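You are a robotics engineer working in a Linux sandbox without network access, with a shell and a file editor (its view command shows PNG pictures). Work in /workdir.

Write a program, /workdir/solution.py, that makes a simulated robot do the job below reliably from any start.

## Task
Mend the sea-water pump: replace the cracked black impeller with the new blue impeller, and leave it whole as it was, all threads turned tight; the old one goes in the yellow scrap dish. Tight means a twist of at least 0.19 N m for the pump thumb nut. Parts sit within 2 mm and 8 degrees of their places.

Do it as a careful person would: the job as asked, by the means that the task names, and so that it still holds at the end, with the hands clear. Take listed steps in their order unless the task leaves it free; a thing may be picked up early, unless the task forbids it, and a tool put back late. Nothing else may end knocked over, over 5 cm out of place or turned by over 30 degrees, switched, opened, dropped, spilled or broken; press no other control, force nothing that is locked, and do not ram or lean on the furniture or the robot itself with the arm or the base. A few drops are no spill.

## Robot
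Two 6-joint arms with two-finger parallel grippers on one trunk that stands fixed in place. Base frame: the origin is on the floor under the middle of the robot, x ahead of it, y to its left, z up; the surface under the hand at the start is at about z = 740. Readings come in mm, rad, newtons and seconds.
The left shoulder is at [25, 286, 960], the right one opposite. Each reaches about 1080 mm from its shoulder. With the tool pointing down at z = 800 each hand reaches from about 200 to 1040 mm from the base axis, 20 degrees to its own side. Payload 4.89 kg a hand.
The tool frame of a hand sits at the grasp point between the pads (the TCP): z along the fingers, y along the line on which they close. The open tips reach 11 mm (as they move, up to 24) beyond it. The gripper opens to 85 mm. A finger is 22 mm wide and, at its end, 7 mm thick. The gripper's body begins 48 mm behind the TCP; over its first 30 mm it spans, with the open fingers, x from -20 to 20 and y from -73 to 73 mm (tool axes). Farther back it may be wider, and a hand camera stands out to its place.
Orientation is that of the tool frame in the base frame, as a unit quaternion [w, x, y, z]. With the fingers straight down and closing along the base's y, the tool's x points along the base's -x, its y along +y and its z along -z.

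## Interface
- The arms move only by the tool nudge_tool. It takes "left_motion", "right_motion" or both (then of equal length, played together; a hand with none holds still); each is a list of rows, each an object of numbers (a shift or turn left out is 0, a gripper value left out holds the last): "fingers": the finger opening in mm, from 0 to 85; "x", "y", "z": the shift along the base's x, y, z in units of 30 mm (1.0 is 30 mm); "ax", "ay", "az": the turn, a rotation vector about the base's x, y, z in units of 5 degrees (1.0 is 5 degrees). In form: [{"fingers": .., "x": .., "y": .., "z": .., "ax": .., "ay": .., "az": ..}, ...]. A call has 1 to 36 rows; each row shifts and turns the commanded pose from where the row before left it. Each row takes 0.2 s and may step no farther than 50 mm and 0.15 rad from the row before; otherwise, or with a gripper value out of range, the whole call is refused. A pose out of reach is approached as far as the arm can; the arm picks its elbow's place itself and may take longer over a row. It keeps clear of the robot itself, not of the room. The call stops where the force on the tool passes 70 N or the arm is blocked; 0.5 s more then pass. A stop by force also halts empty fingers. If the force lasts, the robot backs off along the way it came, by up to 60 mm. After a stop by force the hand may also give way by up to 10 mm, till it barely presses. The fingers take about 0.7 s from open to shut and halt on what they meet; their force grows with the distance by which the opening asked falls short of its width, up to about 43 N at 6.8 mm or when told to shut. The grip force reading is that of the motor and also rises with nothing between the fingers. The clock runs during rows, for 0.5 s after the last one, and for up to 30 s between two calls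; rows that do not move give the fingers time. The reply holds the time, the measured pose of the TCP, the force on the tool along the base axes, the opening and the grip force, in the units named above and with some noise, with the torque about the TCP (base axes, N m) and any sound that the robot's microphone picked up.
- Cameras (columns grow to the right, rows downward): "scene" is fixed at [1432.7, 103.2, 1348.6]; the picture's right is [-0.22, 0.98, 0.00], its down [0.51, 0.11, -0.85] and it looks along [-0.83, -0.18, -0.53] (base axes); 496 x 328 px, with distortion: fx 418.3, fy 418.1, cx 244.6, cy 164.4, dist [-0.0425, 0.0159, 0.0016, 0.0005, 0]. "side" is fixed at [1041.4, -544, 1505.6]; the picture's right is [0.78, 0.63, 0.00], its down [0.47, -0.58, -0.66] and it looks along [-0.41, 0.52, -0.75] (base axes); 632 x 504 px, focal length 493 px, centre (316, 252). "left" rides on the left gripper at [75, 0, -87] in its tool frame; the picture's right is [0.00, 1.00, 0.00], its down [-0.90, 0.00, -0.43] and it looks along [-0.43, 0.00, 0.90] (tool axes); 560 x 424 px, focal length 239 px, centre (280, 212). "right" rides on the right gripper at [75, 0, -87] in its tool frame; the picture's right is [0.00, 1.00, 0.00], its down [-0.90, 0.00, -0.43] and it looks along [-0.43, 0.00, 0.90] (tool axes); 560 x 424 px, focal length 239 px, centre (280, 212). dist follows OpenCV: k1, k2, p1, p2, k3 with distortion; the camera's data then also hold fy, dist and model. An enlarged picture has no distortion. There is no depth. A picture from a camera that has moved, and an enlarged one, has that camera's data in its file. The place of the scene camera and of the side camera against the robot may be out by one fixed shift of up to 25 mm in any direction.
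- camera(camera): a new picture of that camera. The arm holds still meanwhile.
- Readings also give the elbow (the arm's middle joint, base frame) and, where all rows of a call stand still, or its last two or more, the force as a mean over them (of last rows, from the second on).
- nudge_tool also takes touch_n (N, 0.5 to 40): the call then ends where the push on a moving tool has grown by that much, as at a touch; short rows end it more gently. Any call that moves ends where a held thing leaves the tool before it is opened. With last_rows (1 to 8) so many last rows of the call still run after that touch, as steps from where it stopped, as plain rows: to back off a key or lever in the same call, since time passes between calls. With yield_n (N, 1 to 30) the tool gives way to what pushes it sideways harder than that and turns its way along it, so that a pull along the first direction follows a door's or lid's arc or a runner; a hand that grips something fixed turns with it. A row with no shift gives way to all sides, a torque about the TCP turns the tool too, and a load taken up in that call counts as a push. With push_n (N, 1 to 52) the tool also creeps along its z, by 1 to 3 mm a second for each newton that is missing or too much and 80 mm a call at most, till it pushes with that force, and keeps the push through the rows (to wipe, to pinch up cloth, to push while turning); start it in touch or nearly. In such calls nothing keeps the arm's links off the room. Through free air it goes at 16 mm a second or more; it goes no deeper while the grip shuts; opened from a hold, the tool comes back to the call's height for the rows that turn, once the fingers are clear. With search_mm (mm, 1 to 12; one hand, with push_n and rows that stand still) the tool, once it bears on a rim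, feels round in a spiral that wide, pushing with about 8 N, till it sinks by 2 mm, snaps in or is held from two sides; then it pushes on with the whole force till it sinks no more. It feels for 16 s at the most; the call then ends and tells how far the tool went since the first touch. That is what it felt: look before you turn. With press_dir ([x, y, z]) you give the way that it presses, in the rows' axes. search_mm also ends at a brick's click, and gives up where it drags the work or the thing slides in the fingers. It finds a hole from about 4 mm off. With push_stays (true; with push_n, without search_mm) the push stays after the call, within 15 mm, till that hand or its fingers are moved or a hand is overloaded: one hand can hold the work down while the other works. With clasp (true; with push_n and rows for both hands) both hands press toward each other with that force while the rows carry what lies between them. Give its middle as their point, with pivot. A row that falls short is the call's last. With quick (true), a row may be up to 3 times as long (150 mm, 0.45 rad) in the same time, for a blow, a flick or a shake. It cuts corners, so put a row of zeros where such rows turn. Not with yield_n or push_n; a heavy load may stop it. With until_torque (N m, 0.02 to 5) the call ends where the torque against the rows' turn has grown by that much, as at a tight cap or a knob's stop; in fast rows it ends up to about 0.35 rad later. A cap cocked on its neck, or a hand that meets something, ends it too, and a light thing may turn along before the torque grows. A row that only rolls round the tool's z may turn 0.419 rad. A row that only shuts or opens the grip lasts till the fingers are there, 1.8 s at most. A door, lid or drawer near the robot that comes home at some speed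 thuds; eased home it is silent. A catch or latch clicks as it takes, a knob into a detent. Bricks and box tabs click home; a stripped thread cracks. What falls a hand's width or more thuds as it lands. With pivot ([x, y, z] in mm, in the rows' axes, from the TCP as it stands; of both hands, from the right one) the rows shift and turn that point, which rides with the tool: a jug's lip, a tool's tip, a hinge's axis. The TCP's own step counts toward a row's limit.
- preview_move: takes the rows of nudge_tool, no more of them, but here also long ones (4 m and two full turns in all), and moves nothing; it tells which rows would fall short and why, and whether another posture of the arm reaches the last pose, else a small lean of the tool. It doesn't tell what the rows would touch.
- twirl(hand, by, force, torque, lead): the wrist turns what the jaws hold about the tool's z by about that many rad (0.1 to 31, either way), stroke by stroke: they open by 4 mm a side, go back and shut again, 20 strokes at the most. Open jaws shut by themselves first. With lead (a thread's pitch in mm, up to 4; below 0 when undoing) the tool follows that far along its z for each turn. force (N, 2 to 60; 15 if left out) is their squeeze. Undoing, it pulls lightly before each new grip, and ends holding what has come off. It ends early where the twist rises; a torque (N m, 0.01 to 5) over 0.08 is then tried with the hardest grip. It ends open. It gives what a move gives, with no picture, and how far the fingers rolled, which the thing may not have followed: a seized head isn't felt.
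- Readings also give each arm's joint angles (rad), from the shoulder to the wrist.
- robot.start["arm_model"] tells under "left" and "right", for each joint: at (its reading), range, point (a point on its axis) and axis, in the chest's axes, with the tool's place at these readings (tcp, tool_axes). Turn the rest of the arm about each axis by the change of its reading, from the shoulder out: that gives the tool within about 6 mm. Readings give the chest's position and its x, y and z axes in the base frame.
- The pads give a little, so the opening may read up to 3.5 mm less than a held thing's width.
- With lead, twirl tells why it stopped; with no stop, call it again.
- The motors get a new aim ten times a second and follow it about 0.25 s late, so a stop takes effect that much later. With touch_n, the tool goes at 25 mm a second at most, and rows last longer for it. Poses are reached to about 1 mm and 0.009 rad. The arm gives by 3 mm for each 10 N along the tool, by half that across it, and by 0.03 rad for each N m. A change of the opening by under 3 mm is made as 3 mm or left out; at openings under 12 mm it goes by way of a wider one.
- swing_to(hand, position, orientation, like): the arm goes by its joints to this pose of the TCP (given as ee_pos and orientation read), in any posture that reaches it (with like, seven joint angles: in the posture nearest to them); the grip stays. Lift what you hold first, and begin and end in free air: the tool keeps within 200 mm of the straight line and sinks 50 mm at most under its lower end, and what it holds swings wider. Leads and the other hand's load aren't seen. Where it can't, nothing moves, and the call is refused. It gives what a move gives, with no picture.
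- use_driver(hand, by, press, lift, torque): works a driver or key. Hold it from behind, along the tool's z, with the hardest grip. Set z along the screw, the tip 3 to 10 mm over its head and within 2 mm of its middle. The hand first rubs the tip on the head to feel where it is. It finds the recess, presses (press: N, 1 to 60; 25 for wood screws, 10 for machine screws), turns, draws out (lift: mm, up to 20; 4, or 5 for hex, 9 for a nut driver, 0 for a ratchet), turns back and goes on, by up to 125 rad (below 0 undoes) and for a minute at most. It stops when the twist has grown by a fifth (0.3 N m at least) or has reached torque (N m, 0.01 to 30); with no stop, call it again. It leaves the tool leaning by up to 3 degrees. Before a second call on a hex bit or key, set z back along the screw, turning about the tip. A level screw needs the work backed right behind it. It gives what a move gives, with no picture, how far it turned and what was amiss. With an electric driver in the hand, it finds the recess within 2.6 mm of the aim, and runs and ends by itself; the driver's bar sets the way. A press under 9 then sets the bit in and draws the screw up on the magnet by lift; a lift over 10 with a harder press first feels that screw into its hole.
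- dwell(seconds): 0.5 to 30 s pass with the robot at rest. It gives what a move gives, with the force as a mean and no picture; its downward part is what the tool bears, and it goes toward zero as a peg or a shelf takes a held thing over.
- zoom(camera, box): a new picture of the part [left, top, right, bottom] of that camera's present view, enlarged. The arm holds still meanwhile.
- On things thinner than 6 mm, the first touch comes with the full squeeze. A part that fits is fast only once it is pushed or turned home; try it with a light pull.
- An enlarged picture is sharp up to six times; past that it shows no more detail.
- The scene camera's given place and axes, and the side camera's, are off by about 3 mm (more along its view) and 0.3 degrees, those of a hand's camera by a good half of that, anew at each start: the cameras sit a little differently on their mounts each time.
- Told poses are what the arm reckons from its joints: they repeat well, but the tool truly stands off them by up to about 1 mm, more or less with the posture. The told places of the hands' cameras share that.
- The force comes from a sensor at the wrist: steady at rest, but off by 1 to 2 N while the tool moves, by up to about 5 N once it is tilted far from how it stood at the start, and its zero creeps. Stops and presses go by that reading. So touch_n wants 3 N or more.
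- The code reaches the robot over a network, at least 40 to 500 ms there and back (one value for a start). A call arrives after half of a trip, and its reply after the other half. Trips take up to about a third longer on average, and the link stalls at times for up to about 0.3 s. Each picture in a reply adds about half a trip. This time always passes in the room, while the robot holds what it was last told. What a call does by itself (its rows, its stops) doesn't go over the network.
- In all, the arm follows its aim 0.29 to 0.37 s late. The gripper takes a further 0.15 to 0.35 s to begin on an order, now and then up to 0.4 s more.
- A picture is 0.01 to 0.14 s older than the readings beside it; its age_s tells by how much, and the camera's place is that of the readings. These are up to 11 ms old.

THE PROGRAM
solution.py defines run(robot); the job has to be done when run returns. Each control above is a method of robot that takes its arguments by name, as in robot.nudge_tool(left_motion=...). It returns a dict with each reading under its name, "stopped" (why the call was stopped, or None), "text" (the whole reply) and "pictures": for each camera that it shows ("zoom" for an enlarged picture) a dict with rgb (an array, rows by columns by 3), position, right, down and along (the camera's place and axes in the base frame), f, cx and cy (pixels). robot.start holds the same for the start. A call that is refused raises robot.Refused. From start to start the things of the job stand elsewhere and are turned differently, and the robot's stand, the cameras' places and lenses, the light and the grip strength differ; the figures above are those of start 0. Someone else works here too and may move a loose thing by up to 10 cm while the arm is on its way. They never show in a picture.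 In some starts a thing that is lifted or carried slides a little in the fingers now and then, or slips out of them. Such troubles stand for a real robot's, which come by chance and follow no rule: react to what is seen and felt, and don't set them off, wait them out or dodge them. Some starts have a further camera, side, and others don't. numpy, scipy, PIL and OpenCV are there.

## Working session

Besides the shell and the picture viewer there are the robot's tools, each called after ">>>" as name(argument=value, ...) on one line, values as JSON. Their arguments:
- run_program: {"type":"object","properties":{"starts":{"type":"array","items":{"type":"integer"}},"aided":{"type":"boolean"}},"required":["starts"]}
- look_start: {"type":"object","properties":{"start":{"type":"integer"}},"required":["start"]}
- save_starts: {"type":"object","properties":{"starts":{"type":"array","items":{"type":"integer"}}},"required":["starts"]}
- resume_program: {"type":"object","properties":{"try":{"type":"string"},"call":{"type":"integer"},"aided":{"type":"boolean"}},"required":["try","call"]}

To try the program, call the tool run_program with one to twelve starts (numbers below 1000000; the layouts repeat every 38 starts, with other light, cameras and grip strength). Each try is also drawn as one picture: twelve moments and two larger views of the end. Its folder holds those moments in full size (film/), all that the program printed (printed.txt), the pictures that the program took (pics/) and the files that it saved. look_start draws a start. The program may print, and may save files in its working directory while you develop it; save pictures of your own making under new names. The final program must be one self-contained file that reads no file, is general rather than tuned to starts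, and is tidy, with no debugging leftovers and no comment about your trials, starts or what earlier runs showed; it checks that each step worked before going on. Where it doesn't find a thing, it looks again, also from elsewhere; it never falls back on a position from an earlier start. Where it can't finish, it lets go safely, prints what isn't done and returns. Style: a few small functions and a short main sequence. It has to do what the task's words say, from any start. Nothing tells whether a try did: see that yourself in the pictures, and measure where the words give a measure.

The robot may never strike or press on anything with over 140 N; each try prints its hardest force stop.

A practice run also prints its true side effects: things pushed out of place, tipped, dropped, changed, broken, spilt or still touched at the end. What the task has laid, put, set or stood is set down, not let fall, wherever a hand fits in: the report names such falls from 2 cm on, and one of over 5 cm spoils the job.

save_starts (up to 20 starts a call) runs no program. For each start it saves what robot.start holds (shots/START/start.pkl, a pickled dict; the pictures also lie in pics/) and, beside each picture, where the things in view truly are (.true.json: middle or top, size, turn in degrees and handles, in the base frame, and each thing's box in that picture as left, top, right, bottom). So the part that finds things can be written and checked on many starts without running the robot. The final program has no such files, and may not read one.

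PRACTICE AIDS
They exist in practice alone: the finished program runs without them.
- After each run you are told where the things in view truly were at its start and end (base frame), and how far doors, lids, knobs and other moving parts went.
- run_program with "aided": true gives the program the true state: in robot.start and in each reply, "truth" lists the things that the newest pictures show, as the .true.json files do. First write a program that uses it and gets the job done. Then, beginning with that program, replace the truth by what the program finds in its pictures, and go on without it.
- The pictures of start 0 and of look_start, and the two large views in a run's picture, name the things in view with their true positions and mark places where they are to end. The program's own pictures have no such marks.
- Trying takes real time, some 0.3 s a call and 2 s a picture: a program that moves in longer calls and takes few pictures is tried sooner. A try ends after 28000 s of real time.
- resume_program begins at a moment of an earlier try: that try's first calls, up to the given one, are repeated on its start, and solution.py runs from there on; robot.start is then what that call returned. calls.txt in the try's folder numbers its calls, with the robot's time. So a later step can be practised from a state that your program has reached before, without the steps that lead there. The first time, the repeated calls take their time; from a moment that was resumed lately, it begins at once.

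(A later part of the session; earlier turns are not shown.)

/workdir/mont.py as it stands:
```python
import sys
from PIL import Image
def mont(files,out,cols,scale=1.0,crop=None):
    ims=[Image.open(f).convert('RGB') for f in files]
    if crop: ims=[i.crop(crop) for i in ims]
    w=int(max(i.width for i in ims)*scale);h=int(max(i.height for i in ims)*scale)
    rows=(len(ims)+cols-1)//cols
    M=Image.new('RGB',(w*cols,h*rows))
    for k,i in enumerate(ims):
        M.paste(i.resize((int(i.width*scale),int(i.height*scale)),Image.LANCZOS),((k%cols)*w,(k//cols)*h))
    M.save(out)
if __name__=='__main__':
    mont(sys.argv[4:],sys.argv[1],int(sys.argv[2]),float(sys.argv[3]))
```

>>> run_program(starts=[2], aided=true)

```text
start 2: the program ran to its end; ended at 9 s after 11 calls; force stops 0; side effects: none; picture: runs/003_start2/film.png
truly, at the start (base frame, mm): new blue impeller middle [697.0, 56.0, 760.0], turned -175.0 degrees; pump chamber middle [845.0, -104.0, 808.0], turned 180.0 degrees; pump cover middle [845.0, -104.0, 830.0], turned 180.0 degrees; pump thumb nut middle [845.0, -134.0, 833.0], turned 180.0 degrees; pump thumb nut middle [879.0, -76.0, 833.0], turned 180.0 degrees; pump thumb nut middle [811.0, -76.0, 833.0], turned 180.0 degrees; yellow scrap dish inside top [545.0, -90.0, 753.0], turned 180.0 degrees; yellow scrap dish middle [545.0, -90.0, 761.0], turned 180.0 degrees; pump leaflet middle [780.0, -374.0, 873.0], turned 178.0 degrees
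truly, at the end (base frame, mm): new blue impeller middle [697.0, 56.0, 760.0], turned -175.0 degrees; pump chamber middle [845.0, -104.0, 808.0], turned 180.0 degrees; pump cover middle [845.0, -104.0, 830.0], turned 180.0 degrees; pump thumb nut middle [845.0, -134.0, 833.0], turned 180.0 degrees; pump thumb nut middle [879.0, -76.0, 833.0], turned 180.0 degrees; pump thumb nut middle [811.0, -76.0, 833.0], turned 180.0 degrees; yellow scrap dish inside top [545.0, -90.0, 753.0], turned 180.0 degrees; yellow scrap dish middle [545.0, -90.0, 761.0], turned 180.0 degrees; pump kit board middle [845.0, -70.0, 744.0], turned 180.0 degrees; pump pedestal middle [845.0, -95.0, 793.0], turned 180.0 degrees; pump leaflet middle [780.0, -374.0, 873.0], turned 178.0 degrees
ht_ee_pos: [505.0, -243.0, 1116.0]
right_orientation: [-0.001, 0.001, 1.0, 0.001]
right_ft_force: [0.0, -0.3, -0.2]
right_ft_torque: [0.06, -0.01, 0.0]
right_width: 85.3
right_grasp_force: 0.0
right_joint angles: [0.094, -0.073, 0.0, 1.71, 1.635, 1.569, 0.096]
right_elbow: [28.1, -415.9, 1384.0]
left joints allow a turn about the tool's z of: [3.316, -2.618]
chest position: [0.2, 0.2, 960.1]
chest axes: [[1.0, 0.0, -0.0001], [0.0, 1.0, 0.0], [0.0001, 0.0, 1.0]]
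['stopped', 'text', 'time_s', 'left_ee_pos', 'left_orientation', 'left_ft_force', 'left_ft_torque', 'left_width', 'left_grasp_force', 'left_joint angles', 'left_elbow', 'left hand out of reach, approached as far as the arm can', 'right_ee_pos', 'right_orientation', 'right_ft_force', 'right_ft_torque', 'right_width', 'right_grasp_force', 'right_joint angles', 'right_elbow', "left joints allow a turn about the tool's z of", 'chest position', 'chest axes', 'truth', 'pictures'] []
time_s: 6.4
left_ee_pos: [827.6, -53.4, 910.9]
left_orientation: [0.001, -0.001, 1.0, -0.001]
left_ft_force: [-0.1, 0.0, 0.0]
left_ft_torque: [-0.01, -0.02, 0.0]
left_width: 85.3
left_grasp_force: 0.1
left_joint angles: [0.403, 1.255, 0.0, 0.159, 1.417, 1.569, 0.407]
left_elbow: [428.9, 255.0, 1091.9]
right_ee_pos: [504.8, -242.9, 1116.1]
right_orientation: [-0.001, 0.001, 1.0, 0.001]
right_ft_force: [-0.6, 0.3, -0.2]
right_ft_torque: [-0.03, -0.09, -0.01]
right_width: 85.3
right_grasp_force: 0.1
right_joint angles: [0.094, -0.073, 0.0, 1.71, 1.635, 1.569, 0.096]
right_elbow: [28.1, -415.9, 1384.0]
left joints allow a turn about the tool's z of: [3.316, -2.618]
chest position: [0.1, 0.2, 960.1]
chest axes: [[1.0, 0.0, 0.0], [0.0, 1.0, 0.0], [0.0, 0.0, 1.0]]
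time_s: 8.8
left_ee_pos: [679.0, 106.7, 851.2]
left_orientation: [0.003, -0.002, 1.0, -0.002]
left_ft_force: [0.0, -0.4, -0.2]
left_ft_torque: [0.06, -0.01, -0.02]
left_width: 85.3
left_grasp_force: 0.1
left_joint angles: [0.274, 0.627, 0.0, 1.513, 2.147, 1.567, 0.276]
left_elbow: [298.0, 345.9, 1304.0]
right_ee_pos: [504.8, -242.9, 1116.1]
right_orientation: [-0.001, 0.001, 1.0, 0.001]
right_ft_force: [-0.2, 0.7, -0.8]
right_ft_torque: [-0.1, -0.03, -0.01]
right_width: 85.3
right_grasp_force: 0.1
right_joint angles: [0.094, -0.073, 0.0, 1.71, 1.635, 1.569, 0.096]
right_elbow: [28.1, -415.9, 1384.0]
left joints allow a turn about the tool's z of: [3.316, -2.793]
chest position: [-0.0, 0.2, 960.1]
chest axes: [[1.0, 0.0001, 0.0001], [-0.0001, 1.0, 0.0], [-0.0001, 0.0, 1.0]]
```

```bash
cd /workdir; ls -R runs/003_start2; cat runs/003_start2/calls.txt; head -c 5000 runs/003_start2/printed.txt
```

```text
runs/003_start2:
calls.txt
film
film.png
pics
printed.txt
solution.py

runs/003_start2/film:
00_0s.png
01_0s.png
02_0s.png
03_6s.png
04_6s.png
05_6s.png
06_6s.png
07_6s.png
08_6s.png
09_9s.png
10_9s.png
11_9s.png

runs/003_start2/pics:
000_left.json
000_left.png
000_right.json
000_right.png
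000_scene.json
000_scene.png
000_side.json
000_side.png
001_zoom.json
001_zoom.png
002_zoom.json
002_zoom.png
003_zoom.json
003_zoom.png
004_zoom.json
004_zoom.png
005_zoom.json
005_zoom.png
006_zoom.json
006_zoom.png
010_zoom.json
010_zoom.png
012_zoom.json
012_zoom.png
1 0.2 s zoom
2 0.5 s zoom
3 0.8 s zoom
4 1.1 s zoom
5 1.4 s zoom
6 1.7 s zoom
7 4.9 s nudge_tool
8 6.4 s nudge_tool
9 6.6 s zoom
10 8.8 s nudge_tool
11 9.0 s zoom
[{'name': 'new blue impeller', 'centre': [697.0, 56.0, 760.0], 'size': [44.0, 40.0, 22.0], 'yaw': -175.0, 'tilt': 0, 'foot_top_z': [749.0, 771.0]}, {'name': 'pump chamber', 'centre': [845.0, -104.0, 808.0], 'size': [108.0, 76.0, 26.0], 'yaw': 180.0, 'tilt': 0, 'foot_top_z': [795.0, 821.0]}, {'name': 'pump cover', 'centre': [845.0, -104.0, 830.0], 'size': [83.0, 76.0, 19.0], 'yaw': 180.0, 'tilt': 0, 'foot_top_z': [821.0, 840.0]}, {'name': 'pump thumb nut', 'centre': [845.0, -134.0, 833.0], 'size': [25.0, 25.0, 15.0], 'yaw': 180.0, 'tilt': 0, 'foot_top_z': [826.0, 841.0]}, {'name': 'pump thumb nut', 'centre': [879.0, -76.0, 833.0], 'size': [25.0, 25.0, 15.0], 'yaw': 180.0, 'tilt': 0, 'foot_top_z': [826.0, 841.0]}, {'name': 'pump thumb nut', 'centre': [811.0, -76.0, 833.0], 'size': [25.0, 25.0, 15.0], 'yaw': 180.0, 'tilt': 0, 'foot_top_z': [826.0, 841.0]}, {'name': 'yellow scrap dish inside', 'top': [545.0, -90.0, 753.0], 'size': [104.0, 104.0], 'yaw': 180.0}, {'name': 'yellow scrap dish', 'centre': [545.0, -90.0, 761.0], 'size': [110.0, 110.0, 25.0], 'yaw': 180.0, 'tilt': 0, 'foot_top_z': [749.0, 774.0]}, {'name': 'pump leaflet', 'centre': [780.0, -374.0, 873.0], 'size': [420.0, 193.0, 265.0], 'yaw': 178.0, 'tilt': 0, 'foot_top_z': [740.0, 1005.0]}]
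time_s: 4.9
left_ee_pos: [807.5, -54.3, 980.3]
left_orientation: [0.002, -0.001, 1.0, -0.002]
left_ft_force: [-0.4, 0.2, -0.5]
left_ft_torque: [-0.05, -0.06, 0.01]
left_width: 85.3
left_grasp_force: 0.0
left_joint angles: [0.414, 1.23, 0.0, 0.03, 1.264, 1.569, 0.415]
left_elbow: [424.0, 253.2, 1102.0]
left hand out of reach, approached as far as the arm can: row 10 (row 10: joint 3 at its end (1 is at the shoulder); short by 36.0 mm and 0.0 rad)
right_ee_pos: [505.0, -243.0, 1116.0]
right_orientation: [-0.001, 0.001, 1.0, 0.001]
right_ft_force: [0.0, -0.3, -0.2]
right_ft_torque: [0.06, -0.01, 0.0]
right_width: 85.3
right_grasp_force: 0.0
right_joint angles: [0.094, -0.073, 0.0, 1.71, 1.635, 1.569, 0.096]
right_elbow: [28.1, -415.9, 1384.0]
left joints allow a turn about the tool's z of: [3.316, -2.618]
chest position: [0.2, 0.2, 960.1]
chest axes: [[1.0, 0.0, -0.0001], [0.0, 1.0, 0.0], [0.0001, 0.0, 1.0]]
['stopped', 'text', 'time_s', 'left_ee_pos', 'left_orientation', 'left_ft_force', 'left_ft_torque', 'left_width', 'left_grasp_force', 'left_joint angles', 'left_elbow', 'left hand out of reach, approached as far as the arm can', 'right_ee_pos', 'right_orientation', 'right_ft_force', 'right_ft_torque', 'right_width', 'right_grasp_force', 'right_joint angles', 'right_elbow', "left joints allow a turn about the tool's z of", 'chest position', 'chest axes', 'truth', 'pictures'] []
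time_s: 6.4
left_ee_pos: [827.6, -53.4, 910.9]
left_orientation: [0.001, -0.001, 1.0, -0.001]
left_ft_force: [-0.1, 0.0, 0.0]
left_ft_torque: [-0.01, -0.02, 0.0]
left_width: 85.3
left_grasp_force: 0.1
left_joint angles: [0.403, 1.255, 0.0, 0.159, 1.417, 1.569, 0.407]
left_elbow: [428.9, 255.0, 1091.9]
right_ee_pos: [504.8, -242.9, 1116.1]
right_orientation: [-0.001, 0.001, 1.0, 0.001]
right_ft_force: [-0.6, 0.3, -0.2]
right_ft_torque: [-0.03, -0.09, -0.01]
right_width: 85.3
right_grasp_force: 0.1
right_joint angles: [0.094, -0.073, 0.0, 1.71, 1.635, 1.569, 0.096]
right_elbow: [28.1, -415.9, 1384.0]
left joints allow a turn about the tool's z of: [3.316, -2.618]
chest position: [0.1, 0.2, 960.1]
chest axes: [[1.0, 0.0, 0.0], [0.0, 1.0, 0.0], [0.0, 0.0, 1.0]]
time_s: 8.8
left_ee_pos: [679.0, 106.7, 851.2]
left_orientation: [0.003, -0.002, 1.0, -0.002]
left_ft_force: [0.0, -0.4, -0.2]
left_ft_torque: [0.06, -0.01, -0.02]
left_width: 85.3
left_grasp_force: 0.1
left_joint angles: [0.274, 0.627, 0.0, 1.513, 2.147, 1.567, 0.276]
left_elbow: [298.0, 345.9, 1304.0]
right_ee_pos: [504.8, -242.9, 1116.1]
right_orientation: [-0.001, 0.001, 1.0, 0.001]
right_ft_force: [-0.2, 0.7, -0.8]
right_ft_torque: [-0.1, -0.03, -0.01]
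right_width: 85.3
right_grasp_force: 0.1
right_joint angles: [0.094, -0.073, 0.0, 1.71, 1.635, 1.569, 0.096]
right_elbow: [28.1, -415.9, 1384.0]
left joints allow a turn about the tool's z of: [3.316, -2.793]
chest position: [-0.0, 0.2, 960.1]
chest axes: [[1.0, 0.0001, 0.0001], [-0.0001, 1.0, 0.0], [-0.0001, 0.0, 1.0]]
```

View /workdir/runs/003_start2/pics/001_zoom.png

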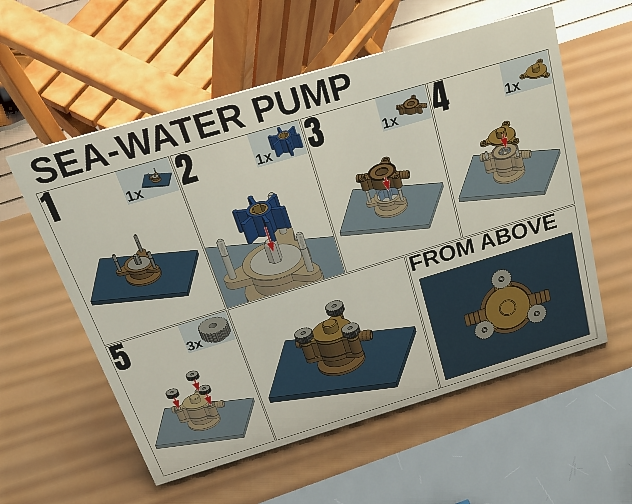

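```bash
cd /workdir; P=runs/003_start2/pics; python3 mont.py v/a.png 3 1 $P/002_zoom.png $P/003_zoom.png $P/004_zoom.png $P/006_zoom.png $P/010_zoom.png $P/012_zoom.png; cat $P/012_zoom.json; file $P/*zoom.png
```

```text
{"position": [603.3, 106.2, 938.2], "right": [-0.0023, 1.0, -0.0026], "down": [0.9018, 0.0033, 0.4321], "along": [0.4321, -0.0013, -0.9018], "f": 843.6, "cx": 280.0, "cy": 395.7, "age_s": 0.045}bash: file: command not found
```

View /workdir/v/a.png

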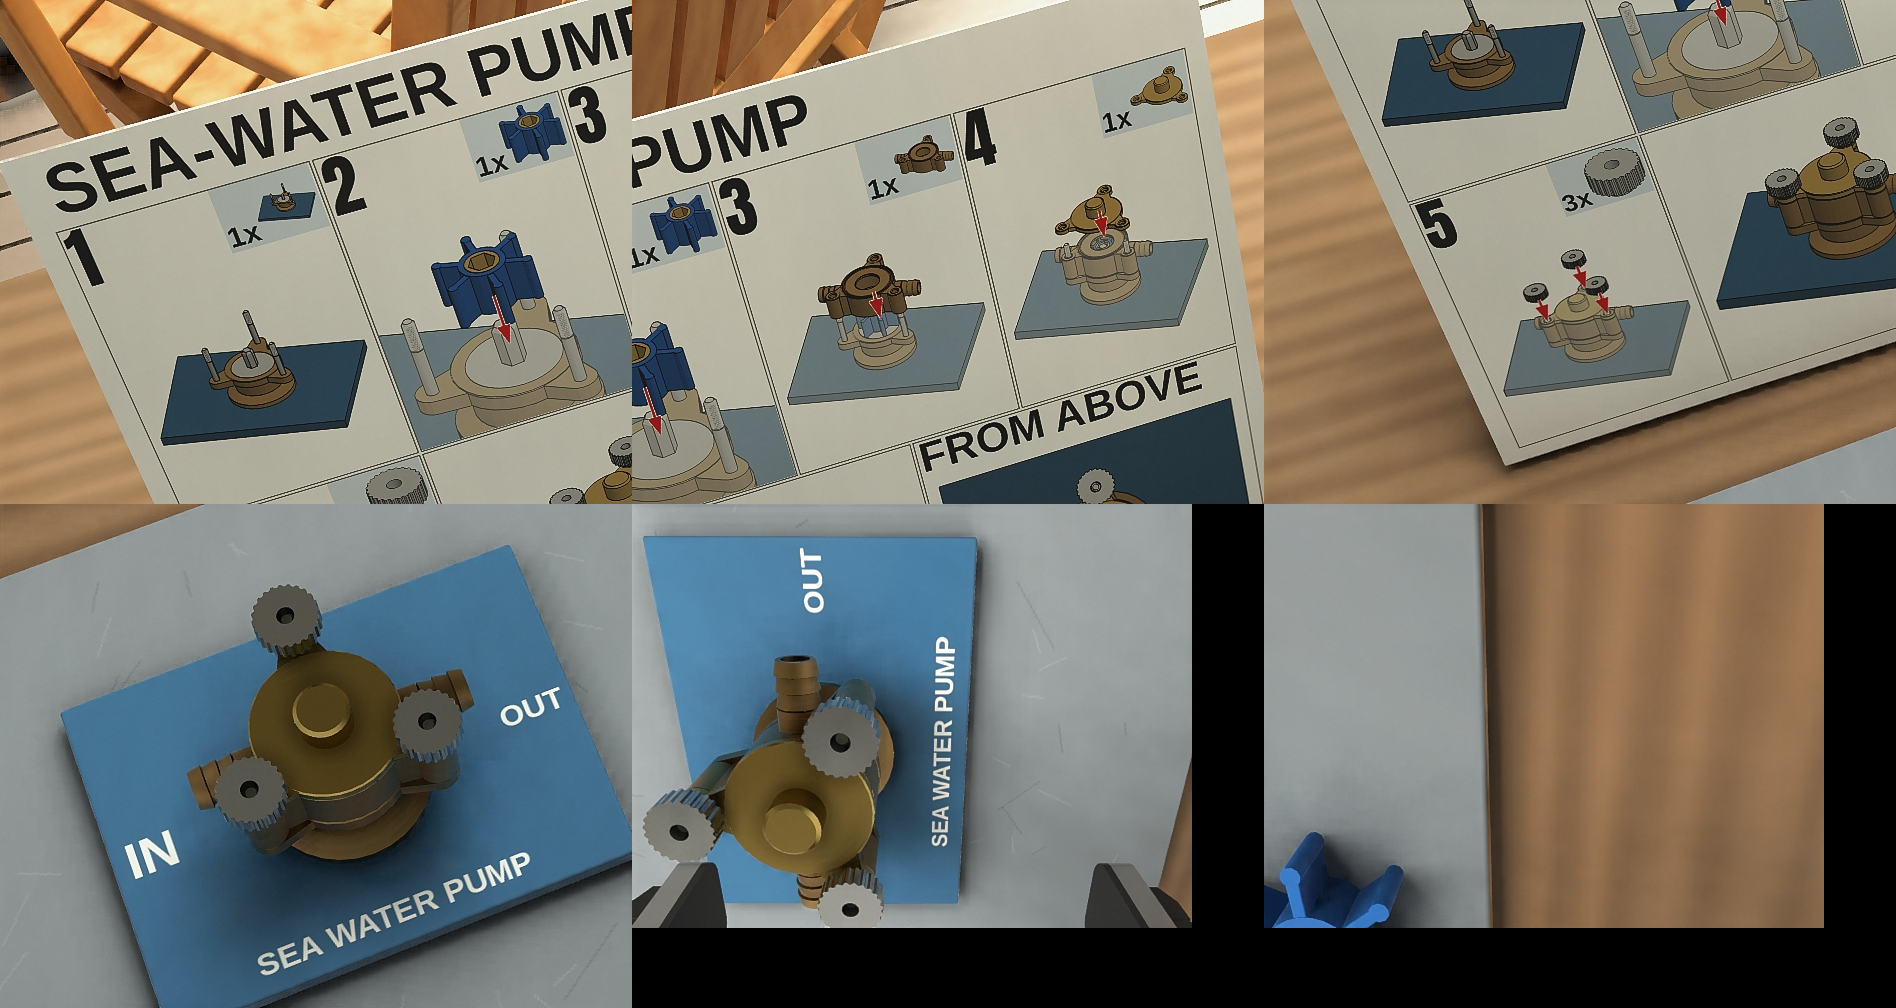

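```bash
cd /workdir; cat > a1.py <<'E'
import pickle,numpy as np
from scipy.spatial.transform import Rotation as Rot
np.set_printoptions(precision=2,suppress=True,linewidth=200)
for i in range(0,12):
    s=pickle.load(open(f'shots/{i}/start.pkl','rb'))
    for h in ('left','right'):
        q=s[h+'_orientation'];R=Rot.from_quat([q[1],q[2],q[3],q[0]]).as_matrix()
        c=s['pictures'][h]
        m=s['arm_model'][h];P=np.array(m['point'])
        print(i,h,R.T@(c['position']-s[h+'_ee_pos']),1000*R.T@c['along'],c['f'],c['cx'],c['cy'],c['rgb'].shape,c.get('dist'),P[0],np.linalg.norm(np.diff(np.vstack([P[2:],m['tcp']]),axis=0),axis=1))
    print('   ',[(k,s['pictures'][k]['rgb'].shape,s['pictures'][k]['position']) for k in s['pictures'] if k in('scene','side')])
E
python3 a1.py; python3 mont.py v/a.png 4 0.8 $(for i in 1 3 5 7 12 19 ; do echo shots/$i/pics/000_left.png shots/$i/pics/000_right.png; done)
```

```text
0 left [ 75.2  -0.6 -87.7] [-430.2   -0.1  902.8] 238.8 280.0 212.0 (424, 560, 3) None [ 60. 420.   0.] [444.69 391.95 127.   141.37 142.1 ]
0 right [ 74.3   0.2 -87.1] [-430.3    0.   902.7] 238.8 280.0 212.0 (424, 560, 3) None [  60. -420.    0.] [444.73 392.01 126.98 141.44 142.  ]
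    [('scene', (328, 496, 3), array([1432.7,  103.2, 1348.6])), ('side', (504, 632, 3), array([1041.4, -544. , 1505.6]))]
1 left [ 74.7  -0.5 -87.6] [-431.5    0.5  902.1] 238.8 280.0 212.0 (424, 560, 3) None [ 60. 420.   0.] [444.71 392.02 127.06 141.38 142.1 ]
1 right [ 74.5   0.1 -87.6] [-431.4    0.6  902.1] 238.8 280.0 212.0 (424, 560, 3) None [  60. -420.    0.] [444.72 391.98 126.94 141.38 142.1 ]
    [('scene', (328, 496, 3), array([1152.2,  488.2, 1456.8])), ('side', (504, 632, 3), array([1178.7, -533.7, 1761.1]))]
2 left [ 75.43  -0.32 -87.55] [-429.7     0.74  902.96] 238.8 280.0 212.0 (424, 560, 3) None [ 60. 420.   0.] [444.77 392.02 126.99 141.46 142.  ]
2 right [ 74.67  -0.27 -87.15] [-430.21   -0.65  902.74] 238.8 280.0 212.0 (424, 560, 3) None [  60. -420.    0.] [444.69 392.   126.97 141.47 142.  ]
    [('scene', (328, 496, 3), array([1339.9,  321. , 1386. ])), ('side', (504, 632, 3), array([ 852.8,  265.8, 1719.7]))]
3 left [ 75.77  -0.4  -87.35] [-430.21    0.62  902.74] 238.8 280.0 212.0 (424, 560, 3) None [ 60. 420.   0.] [444.69 391.97 127.01 141.46 142.  ]
3 right [ 74.4  -0.3 -87.4] [-429.4   -0.5  903.1] 238.8 280.0 212.0 (424, 560, 3) None [  60. -420.    0.] [444.7  392.03 126.99 141.39 142.1 ]
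    [('scene', (328, 496, 3), array([ 222.4,  151.5, 1566.1])), ('side', (504, 632, 3), array([1274.3,  312.3, 1341. ]))]
4 left [ 75.3    0.45 -87.6 ] [-430.1    -0.56  902.8 ] 238.8 280.0 212.0 (424, 560, 3) None [ 60. 420.   0.] [444.75 392.01 127.02 141.37 142.1 ]
4 right [ 75.9  -0.3 -87. ] [-430.1   -0.2  902.7] 238.8 280.0 212.0 (424, 560, 3) None [  60. -420.    0.] [444.71 392.03 127.   141.4  142.  ]
    [('scene', (328, 496, 3), array([1165.7,  275.4, 1572.5])), ('side', (504, 632, 3), array([  33.1,  502.7, 1843.5]))]
5 left [ 75.58   0.3  -87.45] [-431.31    1.6   902.14] 238.8 280.0 212.0 (424, 560, 3) None [ 60. 420.   0.] [444.75 392.05 127.07 141.4  142.  ]
5 right [ 75.22  -0.88 -87.75] [-430.09    1.96  902.77] 238.8 280.0 212.0 (424, 560, 3) None [  60. -420.    0.] [444.74 392.04 127.03 141.41 142.1 ]
    [('scene', (328, 496, 3), array([1183.6,  366.9, 1574.1])), ('side', (504, 632, 3), array([ 219.4,  123.6, 1571.5]))]
6 left [ 75.03   0.7  -87.45] [-430.7    -0.4   902.46] 238.8 280.0 212.0 (424, 560, 3) None [ 60. 420.   0.] [444.74 392.06 126.97 141.38 142.  ]
6 right [ 75.8  -0.4 -87.3] [-430.7    0.   902.5] 238.8 280.0 212.0 (424, 560, 3) None [  60. -420.    0.] [444.68 391.97 127.01 141.36 142.1 ]
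    [('scene', (328, 496, 3), array([1317.1,  182.1, 1375. ])), ('side', (504, 632, 3), array([ 228. ,  294. , 1528.1]))]
7 left [ 75.5  -0.4 -87.5] [-430.4   -0.4  902.6] 238.8 280.0 212.0 (424, 560, 3) None [ 60. 420.   0.] [444.71 391.93 126.99 141.47 142.  ]
7 right [ 74.5   -0.15 -87.3 ] [-430.      0.14  902.9 ] 238.8 280.0 212.0 (424, 560, 3) None [  60. -420.    0.] [444.67 391.99 127.   141.45 142.  ]
    [('scene', (328, 496, 3), array([1042. ,  312.4, 1574.9])), ('side', (504, 632, 3), array([ 214.7,   97. , 1573. ]))]
8 left [ 75.48   0.1  -87.55] [-430.51   -1.8   902.54] 238.8 280.0 212.0 (424, 560, 3) None [ 60. 420.   0.] [444.73 392.08 126.99 141.39 142.1 ]
8 right [ 75.2   -0.65 -87.4 ] [-429.4    -0.94  903.1 ] 238.8 280.0 212.0 (424, 560, 3) None [  60. -420.    0.] [444.7  392.04 126.93 141.48 142.  ]
    [('scene', (328, 496, 3), array([1108.8,  377.9, 1496.5])), ('side', (504, 632, 3), array([ 255.5,  337.3, 1496.1]))]
9 left [ 75.     0.52 -87.9 ] [-429.3     1.11  903.2 ] 238.8 280.0 212.0 (424, 560, 3) None [ 60. 420.   0.] [444.69 392.08 126.98 141.41 142.  ]
9 right [ 76.1   0.1 -87.4] [-430.5    0.   902.5] 238.8 280.0 212.0 (424, 560, 3) None [  60. -420.    0.] [444.76 392.05 126.97 141.49 142.  ]
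    [('scene', (328, 496, 3), array([1096.9,  613.2, 1347.4])), ('side', (504, 632, 3), array([ 172.6,  224.1, 1545.6]))]
10 left [ 74.7    0.23 -87.2 ] [-432.1    0.6  901.8] 238.8 280.0 212.0 (424, 560, 3) None [ 60. 420.   0.] [444.69 392.02 127.06 141.39 142.  ]
10 right [ 75.5   0.6 -87.3] [-432.2   -0.7  901.8] 238.8 280.0 212.0 (424, 560, 3) None [  60. -420.    0.] [444.74 391.99 127.   141.42 142.  ]
    [('scene', (328, 496, 3), array([1038.2,  286.4, 1581.1])), ('side', (504, 632, 3), array([1632. ,  260.3, 1488. ]))]
11 left [ 75.2  -0.5 -87.5] [-430.     0.4  902.8] 238.8 280.0 212.0 (424, 560, 3) None [ 60. 420.   0.] [444.7  391.97 127.07 141.49 142.  ]
11 right [ 74.27  -0.45 -87.15] [-430.91    0.16  902.44] 238.8 280.0 212.0 (424, 560, 3) None [  60. -420.    0.] [444.67 392.02 127.01 141.44 142.  ]
    [('scene', (328, 496, 3), array([1231.7,  548.6, 1412.9])), ('side', (504, 632, 3), array([ 884.7, -534.6, 1396.6]))]
```

View /workdir/v/a.png

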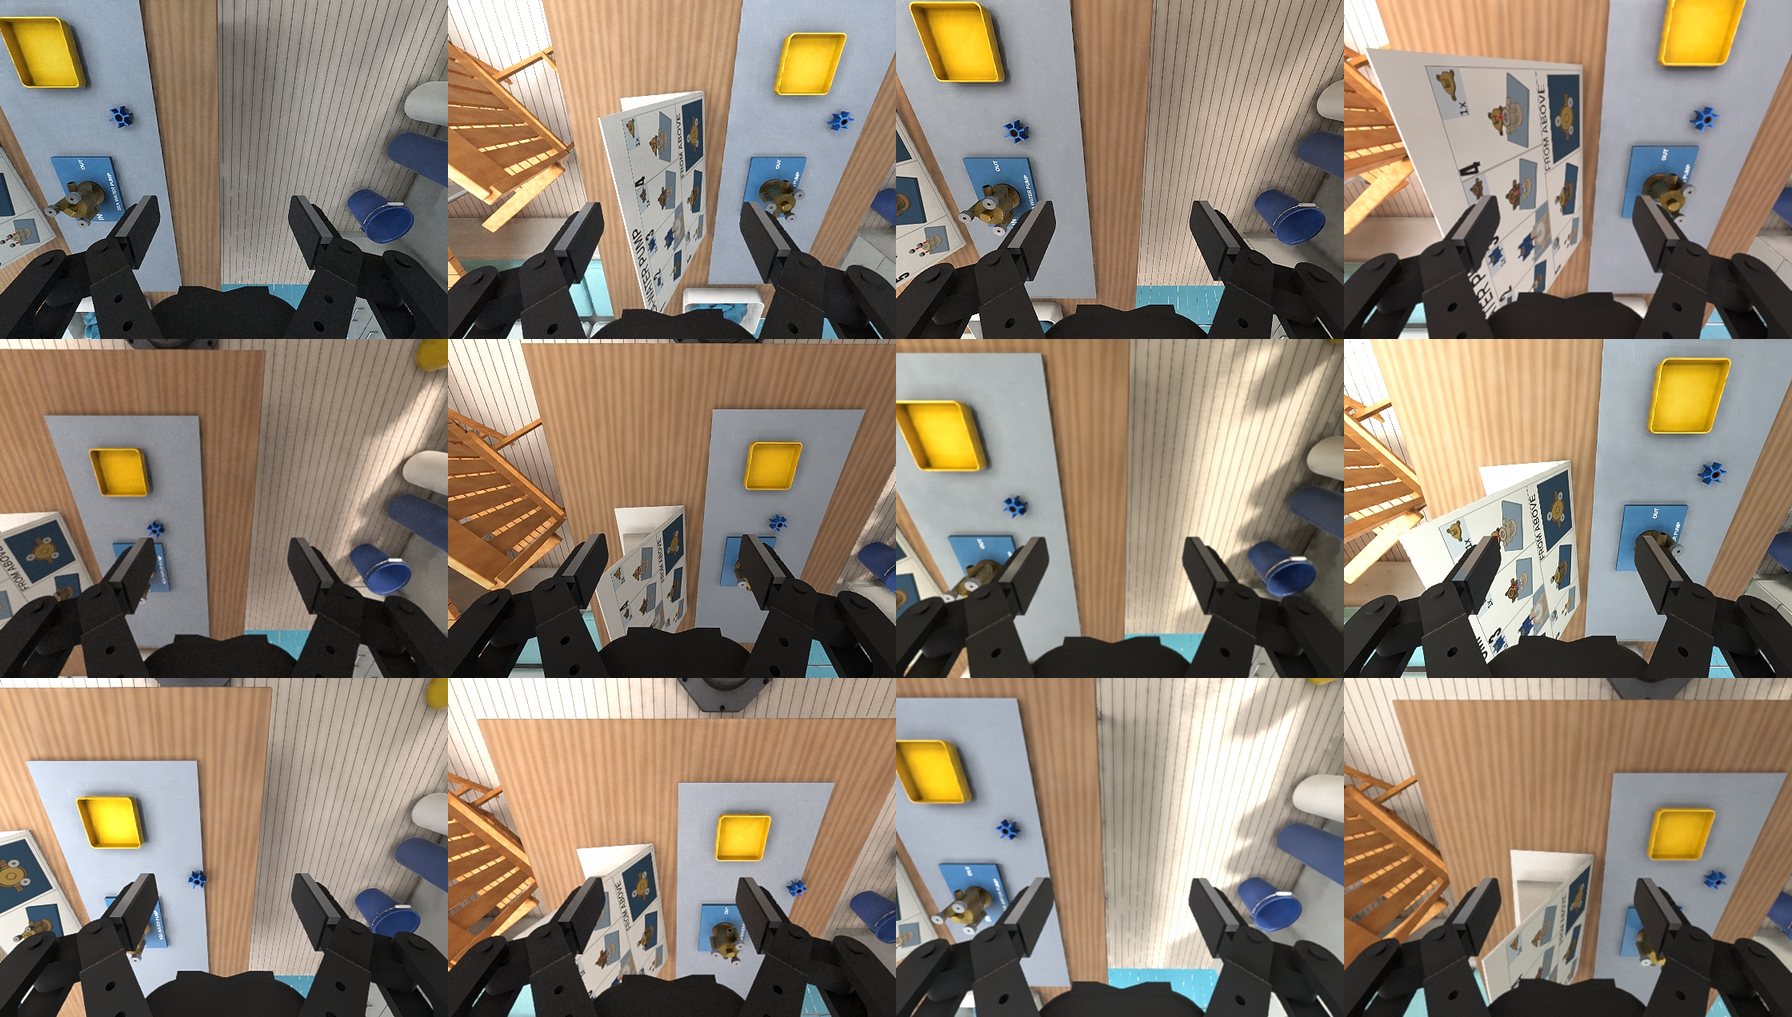

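```bash
cd /workdir; cat > dev.py <<'E'
import numpy as np, pickle, time
from scipy.spatial.transform import Rotation as Rot
np.set_printoptions(precision=2,suppress=True,linewidth=200)
def rot(q): return Rot.from_quat([q[1],q[2],q[3],q[0]])
DOWN = Rot.from_quat([0,1,0,0])
def yawR(deg): return Rot.from_euler('z',deg,degrees=True)*DOWN
class Arm:
    def __init__(s,robot,side):
        s.r=robot; s.side=side; s.last=robot.start; s.sync(); s.n=0; s.log=[]
    def sync(s):
        s.p=np.array(s.last[s.side+'_ee_pos'],float); s.R=rot(s.last[s.side+'_orientation'])
    def show(s,tag,r,full=False):
        s.last=r; h=s.side
        e=(rot(r[h+'_orientation'])*DOWN.inv()).as_euler('xyz',degrees=True)
        extra=[l for l in r['text'].split('\n') if not l.startswith(('left_','right_','chest','time_s','left joints','right joints','truth'))]
        print(f"{tag:10s} t={r['time_s']} p={r[h+'_ee_pos']} e={e} F={r[h+'_ft_force']} T={r[h+'_ft_torque']} w={r[h+'_width']} g={r[h+'_grasp_force']} j6={r[h+'_joint angles'][6]} stop={r['stopped']}",extra or '')
        return r
    def rows(s,rows,tag='rows',**kw):
        r=s.show(tag,s.r.nudge_tool(**{s.side+'_motion':rows},**kw)); s.sync(); return r
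    def go(s,p=None,R=None,fingers=None,step=45,rest=0,tag='go',**kw):
        p=s.p if p is None else np.array(p,float); R=s.R if R is None else R
        d=p-s.p; rv=(R*s.R.inv()).as_rotvec()
        n=max(1,int(np.ceil(max(np.linalg.norm(d)/step,np.linalg.norm(rv)/0.14))))
        row=dict(zip(('x','y','z','ax','ay','az'),map(float,np.r_[d/n/30,np.degrees(rv)/n/5])))
        if fingers is not None: row['fingers']=fingers
        r=s.show(tag,s.r.nudge_tool(**{s.side+'_motion':[row]*n+[{}]*rest},**kw))
        s.p=p; s.R=R
        if r['stopped'] or 'out of reach' in r['text']: s.sync()
        return r
    def by(s,d,**kw): return s.go(s.p+d,**kw)
    def grip(s,w): return s.show('grip',s.r.nudge_tool(**{s.side+'_motion':[{'fingers':w}]}))
    def dwell(s,t=0.5): return s.show('dwell',s.r.dwell(seconds=t))
    def twirl(s,**kw):
        r=s.show('twirl',s.r.twirl(hand=s.side,**kw)); s.sync(); return r
    def cam(s):
        r=s.r.camera(camera=s.side); s.last=r; return r['pictures'][s.side]
    def zoomat(s,pt,half,cam=None):
        R=rot(s.last[s.side+'_orientation']); p=np.array(s.last[s.side+'_ee_pos'])
        c=R.inv().apply(np.array(pt)-p)-[75,0,-87.4]
        x=c[1]; y=c@[-0.9027,0,-0.4303]; z=c@[-0.4303,0,0.9027]
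        u=280+238.8*x/z; v=212+238.8*y/z; hv=238.8*half/z; hu=hv*560/424
        r=s.r.zoom(camera=s.side,box=[float(max(0,u-hu)),float(max(0,v-hv)),float(min(560,u+hu)),float(min(424,v+hv))])
        s.last=r
        return r['pictures']['zoom']
    def truth(s,*names):
        for t in s.last.get('truth',[]):
            if not names or any(n in t['name'] for n in names): print('     ',t)
E
cat > e.py <<'E'
def run(robot):
    A=Arm(robot,'right')
    c=np.array([795,-95,841.])
    A.go([700,-150,1060],DOWN)
    A.go(c+[0,0,110],DOWN); A.dwell(); A.dwell()
    A.cam(); A.truth()
    for yaw in (0,90,-90,0):
        A.go(c+[0,0,50],yawR(yaw)); A.dwell()
        A.zoomat(c,60)
    n=c+[-33.8,19.5,0]
    A.go(n+[0,0,40],yawR(60),fingers=36); A.dwell()
    A.zoomat(n,25)
    A.go(n+[0,0,13]); A.dwell()
    A.zoomat(n,25); A.truth('nut')
    A.grip(15); A.dwell()
    A.zoomat(n,25); A.truth('nut')
    A.twirl(by=-3.0,force=40,lead=-1)
    A.zoomat(n,25); A.truth('nut')
    for i in range(3):
        A.twirl(by=-6.28,force=40,lead=-1)
        A.zoomat(n,25); A.truth('nut')
E
cat dev.py e.py > solution.py
```

```text
(no output)
```

>>> run_program(starts=[0], aided=true)

```text
start 0: the program ran to its end; ended at 178 s after 34 calls; force stops 0; side effects: none; picture: runs/004_start0/film.png
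truly, at the start (base frame, mm): new blue impeller middle [637.0, 30.0, 760.0], turned 3.0 degrees; pump chamber middle [795.0, -104.0, 808.0], turned 180.0 degrees; pump cover middle [795.0, -104.0, 830.0], turned 180.0 degrees; pump thumb nut middle [795.0, -134.0, 833.0], turned 180.0 degrees; pump thumb nut middle [829.0, -76.0, 833.0], turned 180.0 degrees; pump thumb nut middle [761.0, -76.0, 833.0], turned 180.0 degrees; yellow scrap dish inside top [495.0, -90.0, 753.0], turned 180.0 degrees; pump leaflet middle [833.0, -377.0, 873.0], turned 179.0 degrees; yellow scrap dish middle [495.0, -90.0, 761.0], turned 180.0 degrees; pump pedestal middle [795.0, -95.0, 793.0], turned 180.0 degrees
truly, at the end (base frame, mm): new blue impeller middle [637.0, 30.0, 760.0], turned 3.0 degrees; pump chamber middle [795.0, -104.0, 808.0], turned 180.0 degrees; pump cover middle [795.0, -104.0, 830.0], turned 180.0 degrees; pump thumb nut middle [795.0, -134.0, 833.0], turned -180.0 degrees; pump thumb nut middle [829.0, -76.0, 833.0], turned -180.0 degrees; pump thumb nut middle [761.0, -76.0, 837.0], turned -9.0 degrees; yellow scrap dish inside top [495.0, -90.0, 753.0], turned 180.0 degrees; pump pedestal middle [795.0, -95.0, 793.0], turned 180.0 degrees; pump kit board middle [795.0, -70.0, 744.0], turned 180.0 degrees; yellow scrap dish middle [495.0, -90.0, 761.0], turned 180.0 degrees; pump leaflet middle [833.0, -377.0, 873.0], turned 179.0 degrees
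0, -75.5, 857.4] e=[ -0.19   0.28 111.35] F=[0.6, 0.3, 0.4] T=[-0.04, 0.1, 0.0] w=37.6 g=0.1 j6=-1.656 stop=None ['fingers rolled: -3.002', 'strokes: 4']
      {'name': 'pump thumb nut', 'centre': [795.0, -134.0, 833.0], 'size': [25.0, 25.0, 15.0], 'yaw': -180.0, 'tilt': 0, 'foot_top_z': [826.0, 841.0]}
      {'name': 'pump thumb nut', 'centre': [829.0, -76.0, 833.0], 'size': [25.0, 25.0, 15.0], 'yaw': -180.0, 'tilt': 0, 'foot_top_z': [826.0, 841.0]}
      {'name': 'pump thumb nut', 'centre': [761.0, -76.0, 834.0], 'size': [25.0, 25.0, 15.0], 'yaw': -8.0, 'tilt': 0, 'foot_top_z': [826.0, 841.0]}
twirl      t=104.4 p=[760.5, -75.1, 858.9] e=[ -0.54   0.18 111.03] F=[-0.3, 0.5, 0.2] T=[-0.08, -0.05, -0.01] w=37.6 g=0.0 j6=-1.653 stop=None ['fingers rolled: -6.283', 'strokes: 3']
      {'name': 'pump thumb nut', 'centre': [795.0, -134.0, 833.0], 'size': [25.0, 25.0, 15.0], 'yaw': -180.0, 'tilt': 0, 'foot_top_z': [826.0, 841.0]}
      {'name': 'pump thumb nut', 'centre': [829.0, -76.0, 833.0], 'size': [25.0, 25.0, 15.0], 'yaw': -180.0, 'tilt': 0, 'foot_top_z': [826.0, 841.0]}
      {'name': 'pump thumb nut', 'centre': [761.0, -76.0, 835.0], 'size': [25.0, 25.0, 15.0], 'yaw': -8.0, 'tilt': 0, 'foot_top_z': [827.0, 842.0]}
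twirl      t=140.6 p=[760.4, -74.7, 860.0] e=[ -0.93   0.33 110.52] F=[0.1, 0.3, 0.3] T=[-0.03, 0.02, -0.01] w=37.6 g=0.0 j6=-1.641 stop=None ['fingers rolled: -6.283', 'strokes: 3']
      {'name': 'pump thumb nut', 'centre': [795.0, -134.0, 833.0], 'size': [25.0, 25.0, 15.0], 'yaw': -180.0, 'tilt': 0, 'foot_top_z': [826.0, 841.0]}
      {'name': 'pump thumb nut', 'centre': [829.0, -76.0, 833.0], 'size': [25.0, 25.0, 15.0], 'yaw': -180.0, 'tilt': 0, 'foot_top_z': [826.0, 841.0]}
      {'name': 'pump thumb nut', 'centre': [761.0, -76.0, 836.0], 'size': [25.0, 25.0, 15.0], 'yaw': -9.0, 'tilt': 0, 'foot_top_z': [828.0, 843.0]}
twirl      t=177.2 p=[760.2, -75.0, 861.5] e=[ -0.83   0.4  110.36] F=[0.2, 0.1, 0.4] T=[0.01, 0.05, -0.01] w=37.6 g=0.0 j6=-1.637 stop=None ['fingers rolled: -6.283', 'strokes: 3']
      {'name': 'pump thumb nut', 'centre': [795.0, -134.0, 833.0], 'size': [25.0, 25.0, 15.0], 'yaw': -180.0, 'tilt': 0, 'foot_top_z': [826.0, 841.0]}
      {'name': 'pump thumb nut', 'centre': [829.0, -76.0, 833.0], 'size': [25.0, 25.0, 15.0], 'yaw': -180.0, 'tilt': 0, 'foot_top_z': [826.0, 841.0]}
      {'name': 'pump thumb nut', 'centre': [761.0, -76.0, 837.0], 'size': [25.0, 25.0, 15.0], 'yaw': -9.0, 'tilt': 0, 'foot_top_z': [829.0, 844.0]}
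```

```bash
cd /workdir; grep -v "^      " runs/004_start0/printed.txt; ls runs/004_start0/pics/*.png; P=runs/004_start0/pics; python3 mont.py v/a.png 3 1 $(ls $P/*zoom.png | head -9)
```

```text
go         t=1.8 p=[699.6, -149.6, 1059.7] e=[-0.23  0.11 -0.  ] F=[-0.1, -0.1, 0.4] T=[0.02, -0.03, 0.0] w=85.3 g=0.0 j6=0.206 stop=None 
go         t=3.5 p=[794.9, -94.1, 951.0] e=[-0.11  0.11 -0.  ] F=[0.2, 0.6, 0.1] T=[-0.09, 0.03, 0.0] w=85.3 g=0.0 j6=0.25 stop=None 
dwell      t=4.7 p=[794.9, -94.5, 951.0] e=[0. 0. 0.] F=[0.4, 0.1, -0.6] T=[-0.02, 0.06, -0.01] w=85.3 g=0.0 j6=0.25 stop=None 
dwell      t=6.0 p=[794.9, -94.5, 950.9] e=[0. 0. 0.] F=[0.7, 0.2, -0.4] T=[-0.03, 0.1, -0.01] w=85.3 g=0.1 j6=0.25 stop=None 
go         t=7.7 p=[795.4, -94.4, 890.7] e=[0. 0. 0.] F=[0.4, 0.2, 1.5] T=[-0.02, 0.08, 0.01] w=85.3 g=0.0 j6=0.25 stop=None 
dwell      t=8.9 p=[795.4, -94.4, 890.9] e=[0. 0. 0.] F=[0.2, -0.2, 1.1] T=[0.03, 0.04, 0.01] w=85.3 g=0.1 j6=0.25 stop=None 
go         t=12.7 p=[795.4, -94.4, 890.9] e=[ 0.16 -0.   90.16] F=[0.7, 0.6, 1.0] T=[-0.09, 0.09, -0.01] w=85.3 g=0.0 j6=-1.323 stop=None 
dwell      t=13.9 p=[795.4, -94.4, 891.0] e=[ 0.16  0.   89.92] F=[0.4, 0.5, 0.6] T=[-0.08, 0.04, 0.0] w=85.3 g=0.1 j6=-1.319 stop=None 
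go         t=19.8 p=[795.4, -94.3, 891.0] e=[  0.    -0.16 -90.  ] F=[0.0, 0.0, 0.2] T=[0.0, 0.01, 0.01] w=85.3 g=0.0 j6=1.82 stop=None 
dwell      t=21.1 p=[795.4, -94.3, 891.1] e=[ -0.    -0.16 -89.84] F=[0.4, 0.6, 0.3] T=[-0.07, 0.07, 0.01] w=85.3 g=0.0 j6=1.819 stop=None 
go         t=24.8 p=[795.3, -94.2, 891.0] e=[ 0.   -0.11 -0.11] F=[0.2, 0.3, 0.2] T=[-0.03, 0.04, 0.01] w=85.3 g=0.1 j6=0.251 stop=None 
dwell      t=26.1 p=[795.3, -94.3, 890.9] e=[ 0.   -0.11 -0.23] F=[0.0, 0.0, 0.5] T=[0.0, 0.01, 0.0] w=85.3 g=0.0 j6=0.253 stop=None 
go         t=28.9 p=[761.4, -75.2, 881.6] e=[-0.11 -0.2  60.16] F=[0.6, 0.2, 0.3] T=[-0.01, 0.09, 0.0] w=36.3 g=0.0 j6=-0.766 stop=None 
dwell      t=30.2 p=[761.4, -75.5, 881.7] e=[-0.11 -0.2  60.  ] F=[0.4, 0.2, 0.0] T=[-0.02, 0.05, 0.0] w=36.3 g=0.0 j6=-0.764 stop=None 
go         t=31.7 p=[761.4, -75.4, 857.6] e=[-0.37 -0.18 60.  ] F=[-1.5, -0.4, 7.6] T=[-0.13, -0.07, -0.02] w=36.3 g=0.0 j6=-0.763 stop=None 
dwell      t=32.9 p=[761.5, -75.4, 857.6] e=[-0.37 -0.18 60.  ] F=[-2.2, -0.1, 7.1] T=[-0.17, -0.13, -0.04] w=36.3 g=0.1 j6=-0.761 stop=None 
grip       t=34.8 p=[760.5, -75.0, 856.3] e=[-0.04  0.16 60.  ] F=[-3.3, 0.7, 6.8] T=[-0.1, 0.07, 0.04] w=24.8 g=36.3 j6=-0.763 stop=None 
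dwell      t=36.1 p=[760.5, -75.0, 856.3] e=[-0.04  0.16 60.  ] F=[-3.4, 0.7, 7.1] T=[-0.09, 0.03, 0.02] w=24.8 g=37.1 j6=-0.763 stop=None 
twirl      t=68.4 p=[761.0, -75.5, 857.4] e=[ -0.19   0.28 111.35] F=[0.6, 0.3, 0.4] T=[-0.04, 0.1, 0.0] w=37.6 g=0.1 j6=-1.656 stop=None ['fingers rolled: -3.002', 'strokes: 4']
twirl      t=104.4 p=[760.5, -75.1, 858.9] e=[ -0.54   0.18 111.03] F=[-0.3, 0.5, 0.2] T=[-0.08, -0.05, -0.01] w=37.6 g=0.0 j6=-1.653 stop=None ['fingers rolled: -6.283', 'strokes: 3']
twirl      t=140.6 p=[760.4, -74.7, 860.0] e=[ -0.93   0.33 110.52] F=[0.1, 0.3, 0.3] T=[-0.03, 0.02, -0.01] w=37.6 g=0.0 j6=-1.641 stop=None ['fingers rolled: -6.283', 'strokes: 3']
twirl      t=177.2 p=[760.2, -75.0, 861.5] e=[ -0.83   0.4  110.36] F=[0.2, 0.1, 0.4] T=[0.01, 0.05, -0.01] w=37.6 g=0.0 j6=-1.637 stop=None ['fingers rolled: -6.283', 'strokes: 3']
runs/004_start0/pics/000_left.png
runs/004_start0/pics/000_right.png
runs/004_start0/pics/000_scene.png
runs/004_start0/pics/000_side.png
runs/004_start0/pics/006_right.png
runs/004_start0/pics/009_zoom.png
runs/004_start0/pics/013_zoom.png
runs/004_start0/pics/017_zoom.png
runs/004_start0/pics/021_zoom.png
runs/004_start0/pics/024_zoom.png
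runs/004_start0/pics/028_zoom.png
runs/004_start0/pics/031_zoom.png
runs/004_start0/pics/034_zoom.png
runs/004_start0/pics/037_zoom.png
runs/004_start0/pics/040_zoom.png
runs/004_start0/pics/043_zoom.png
```

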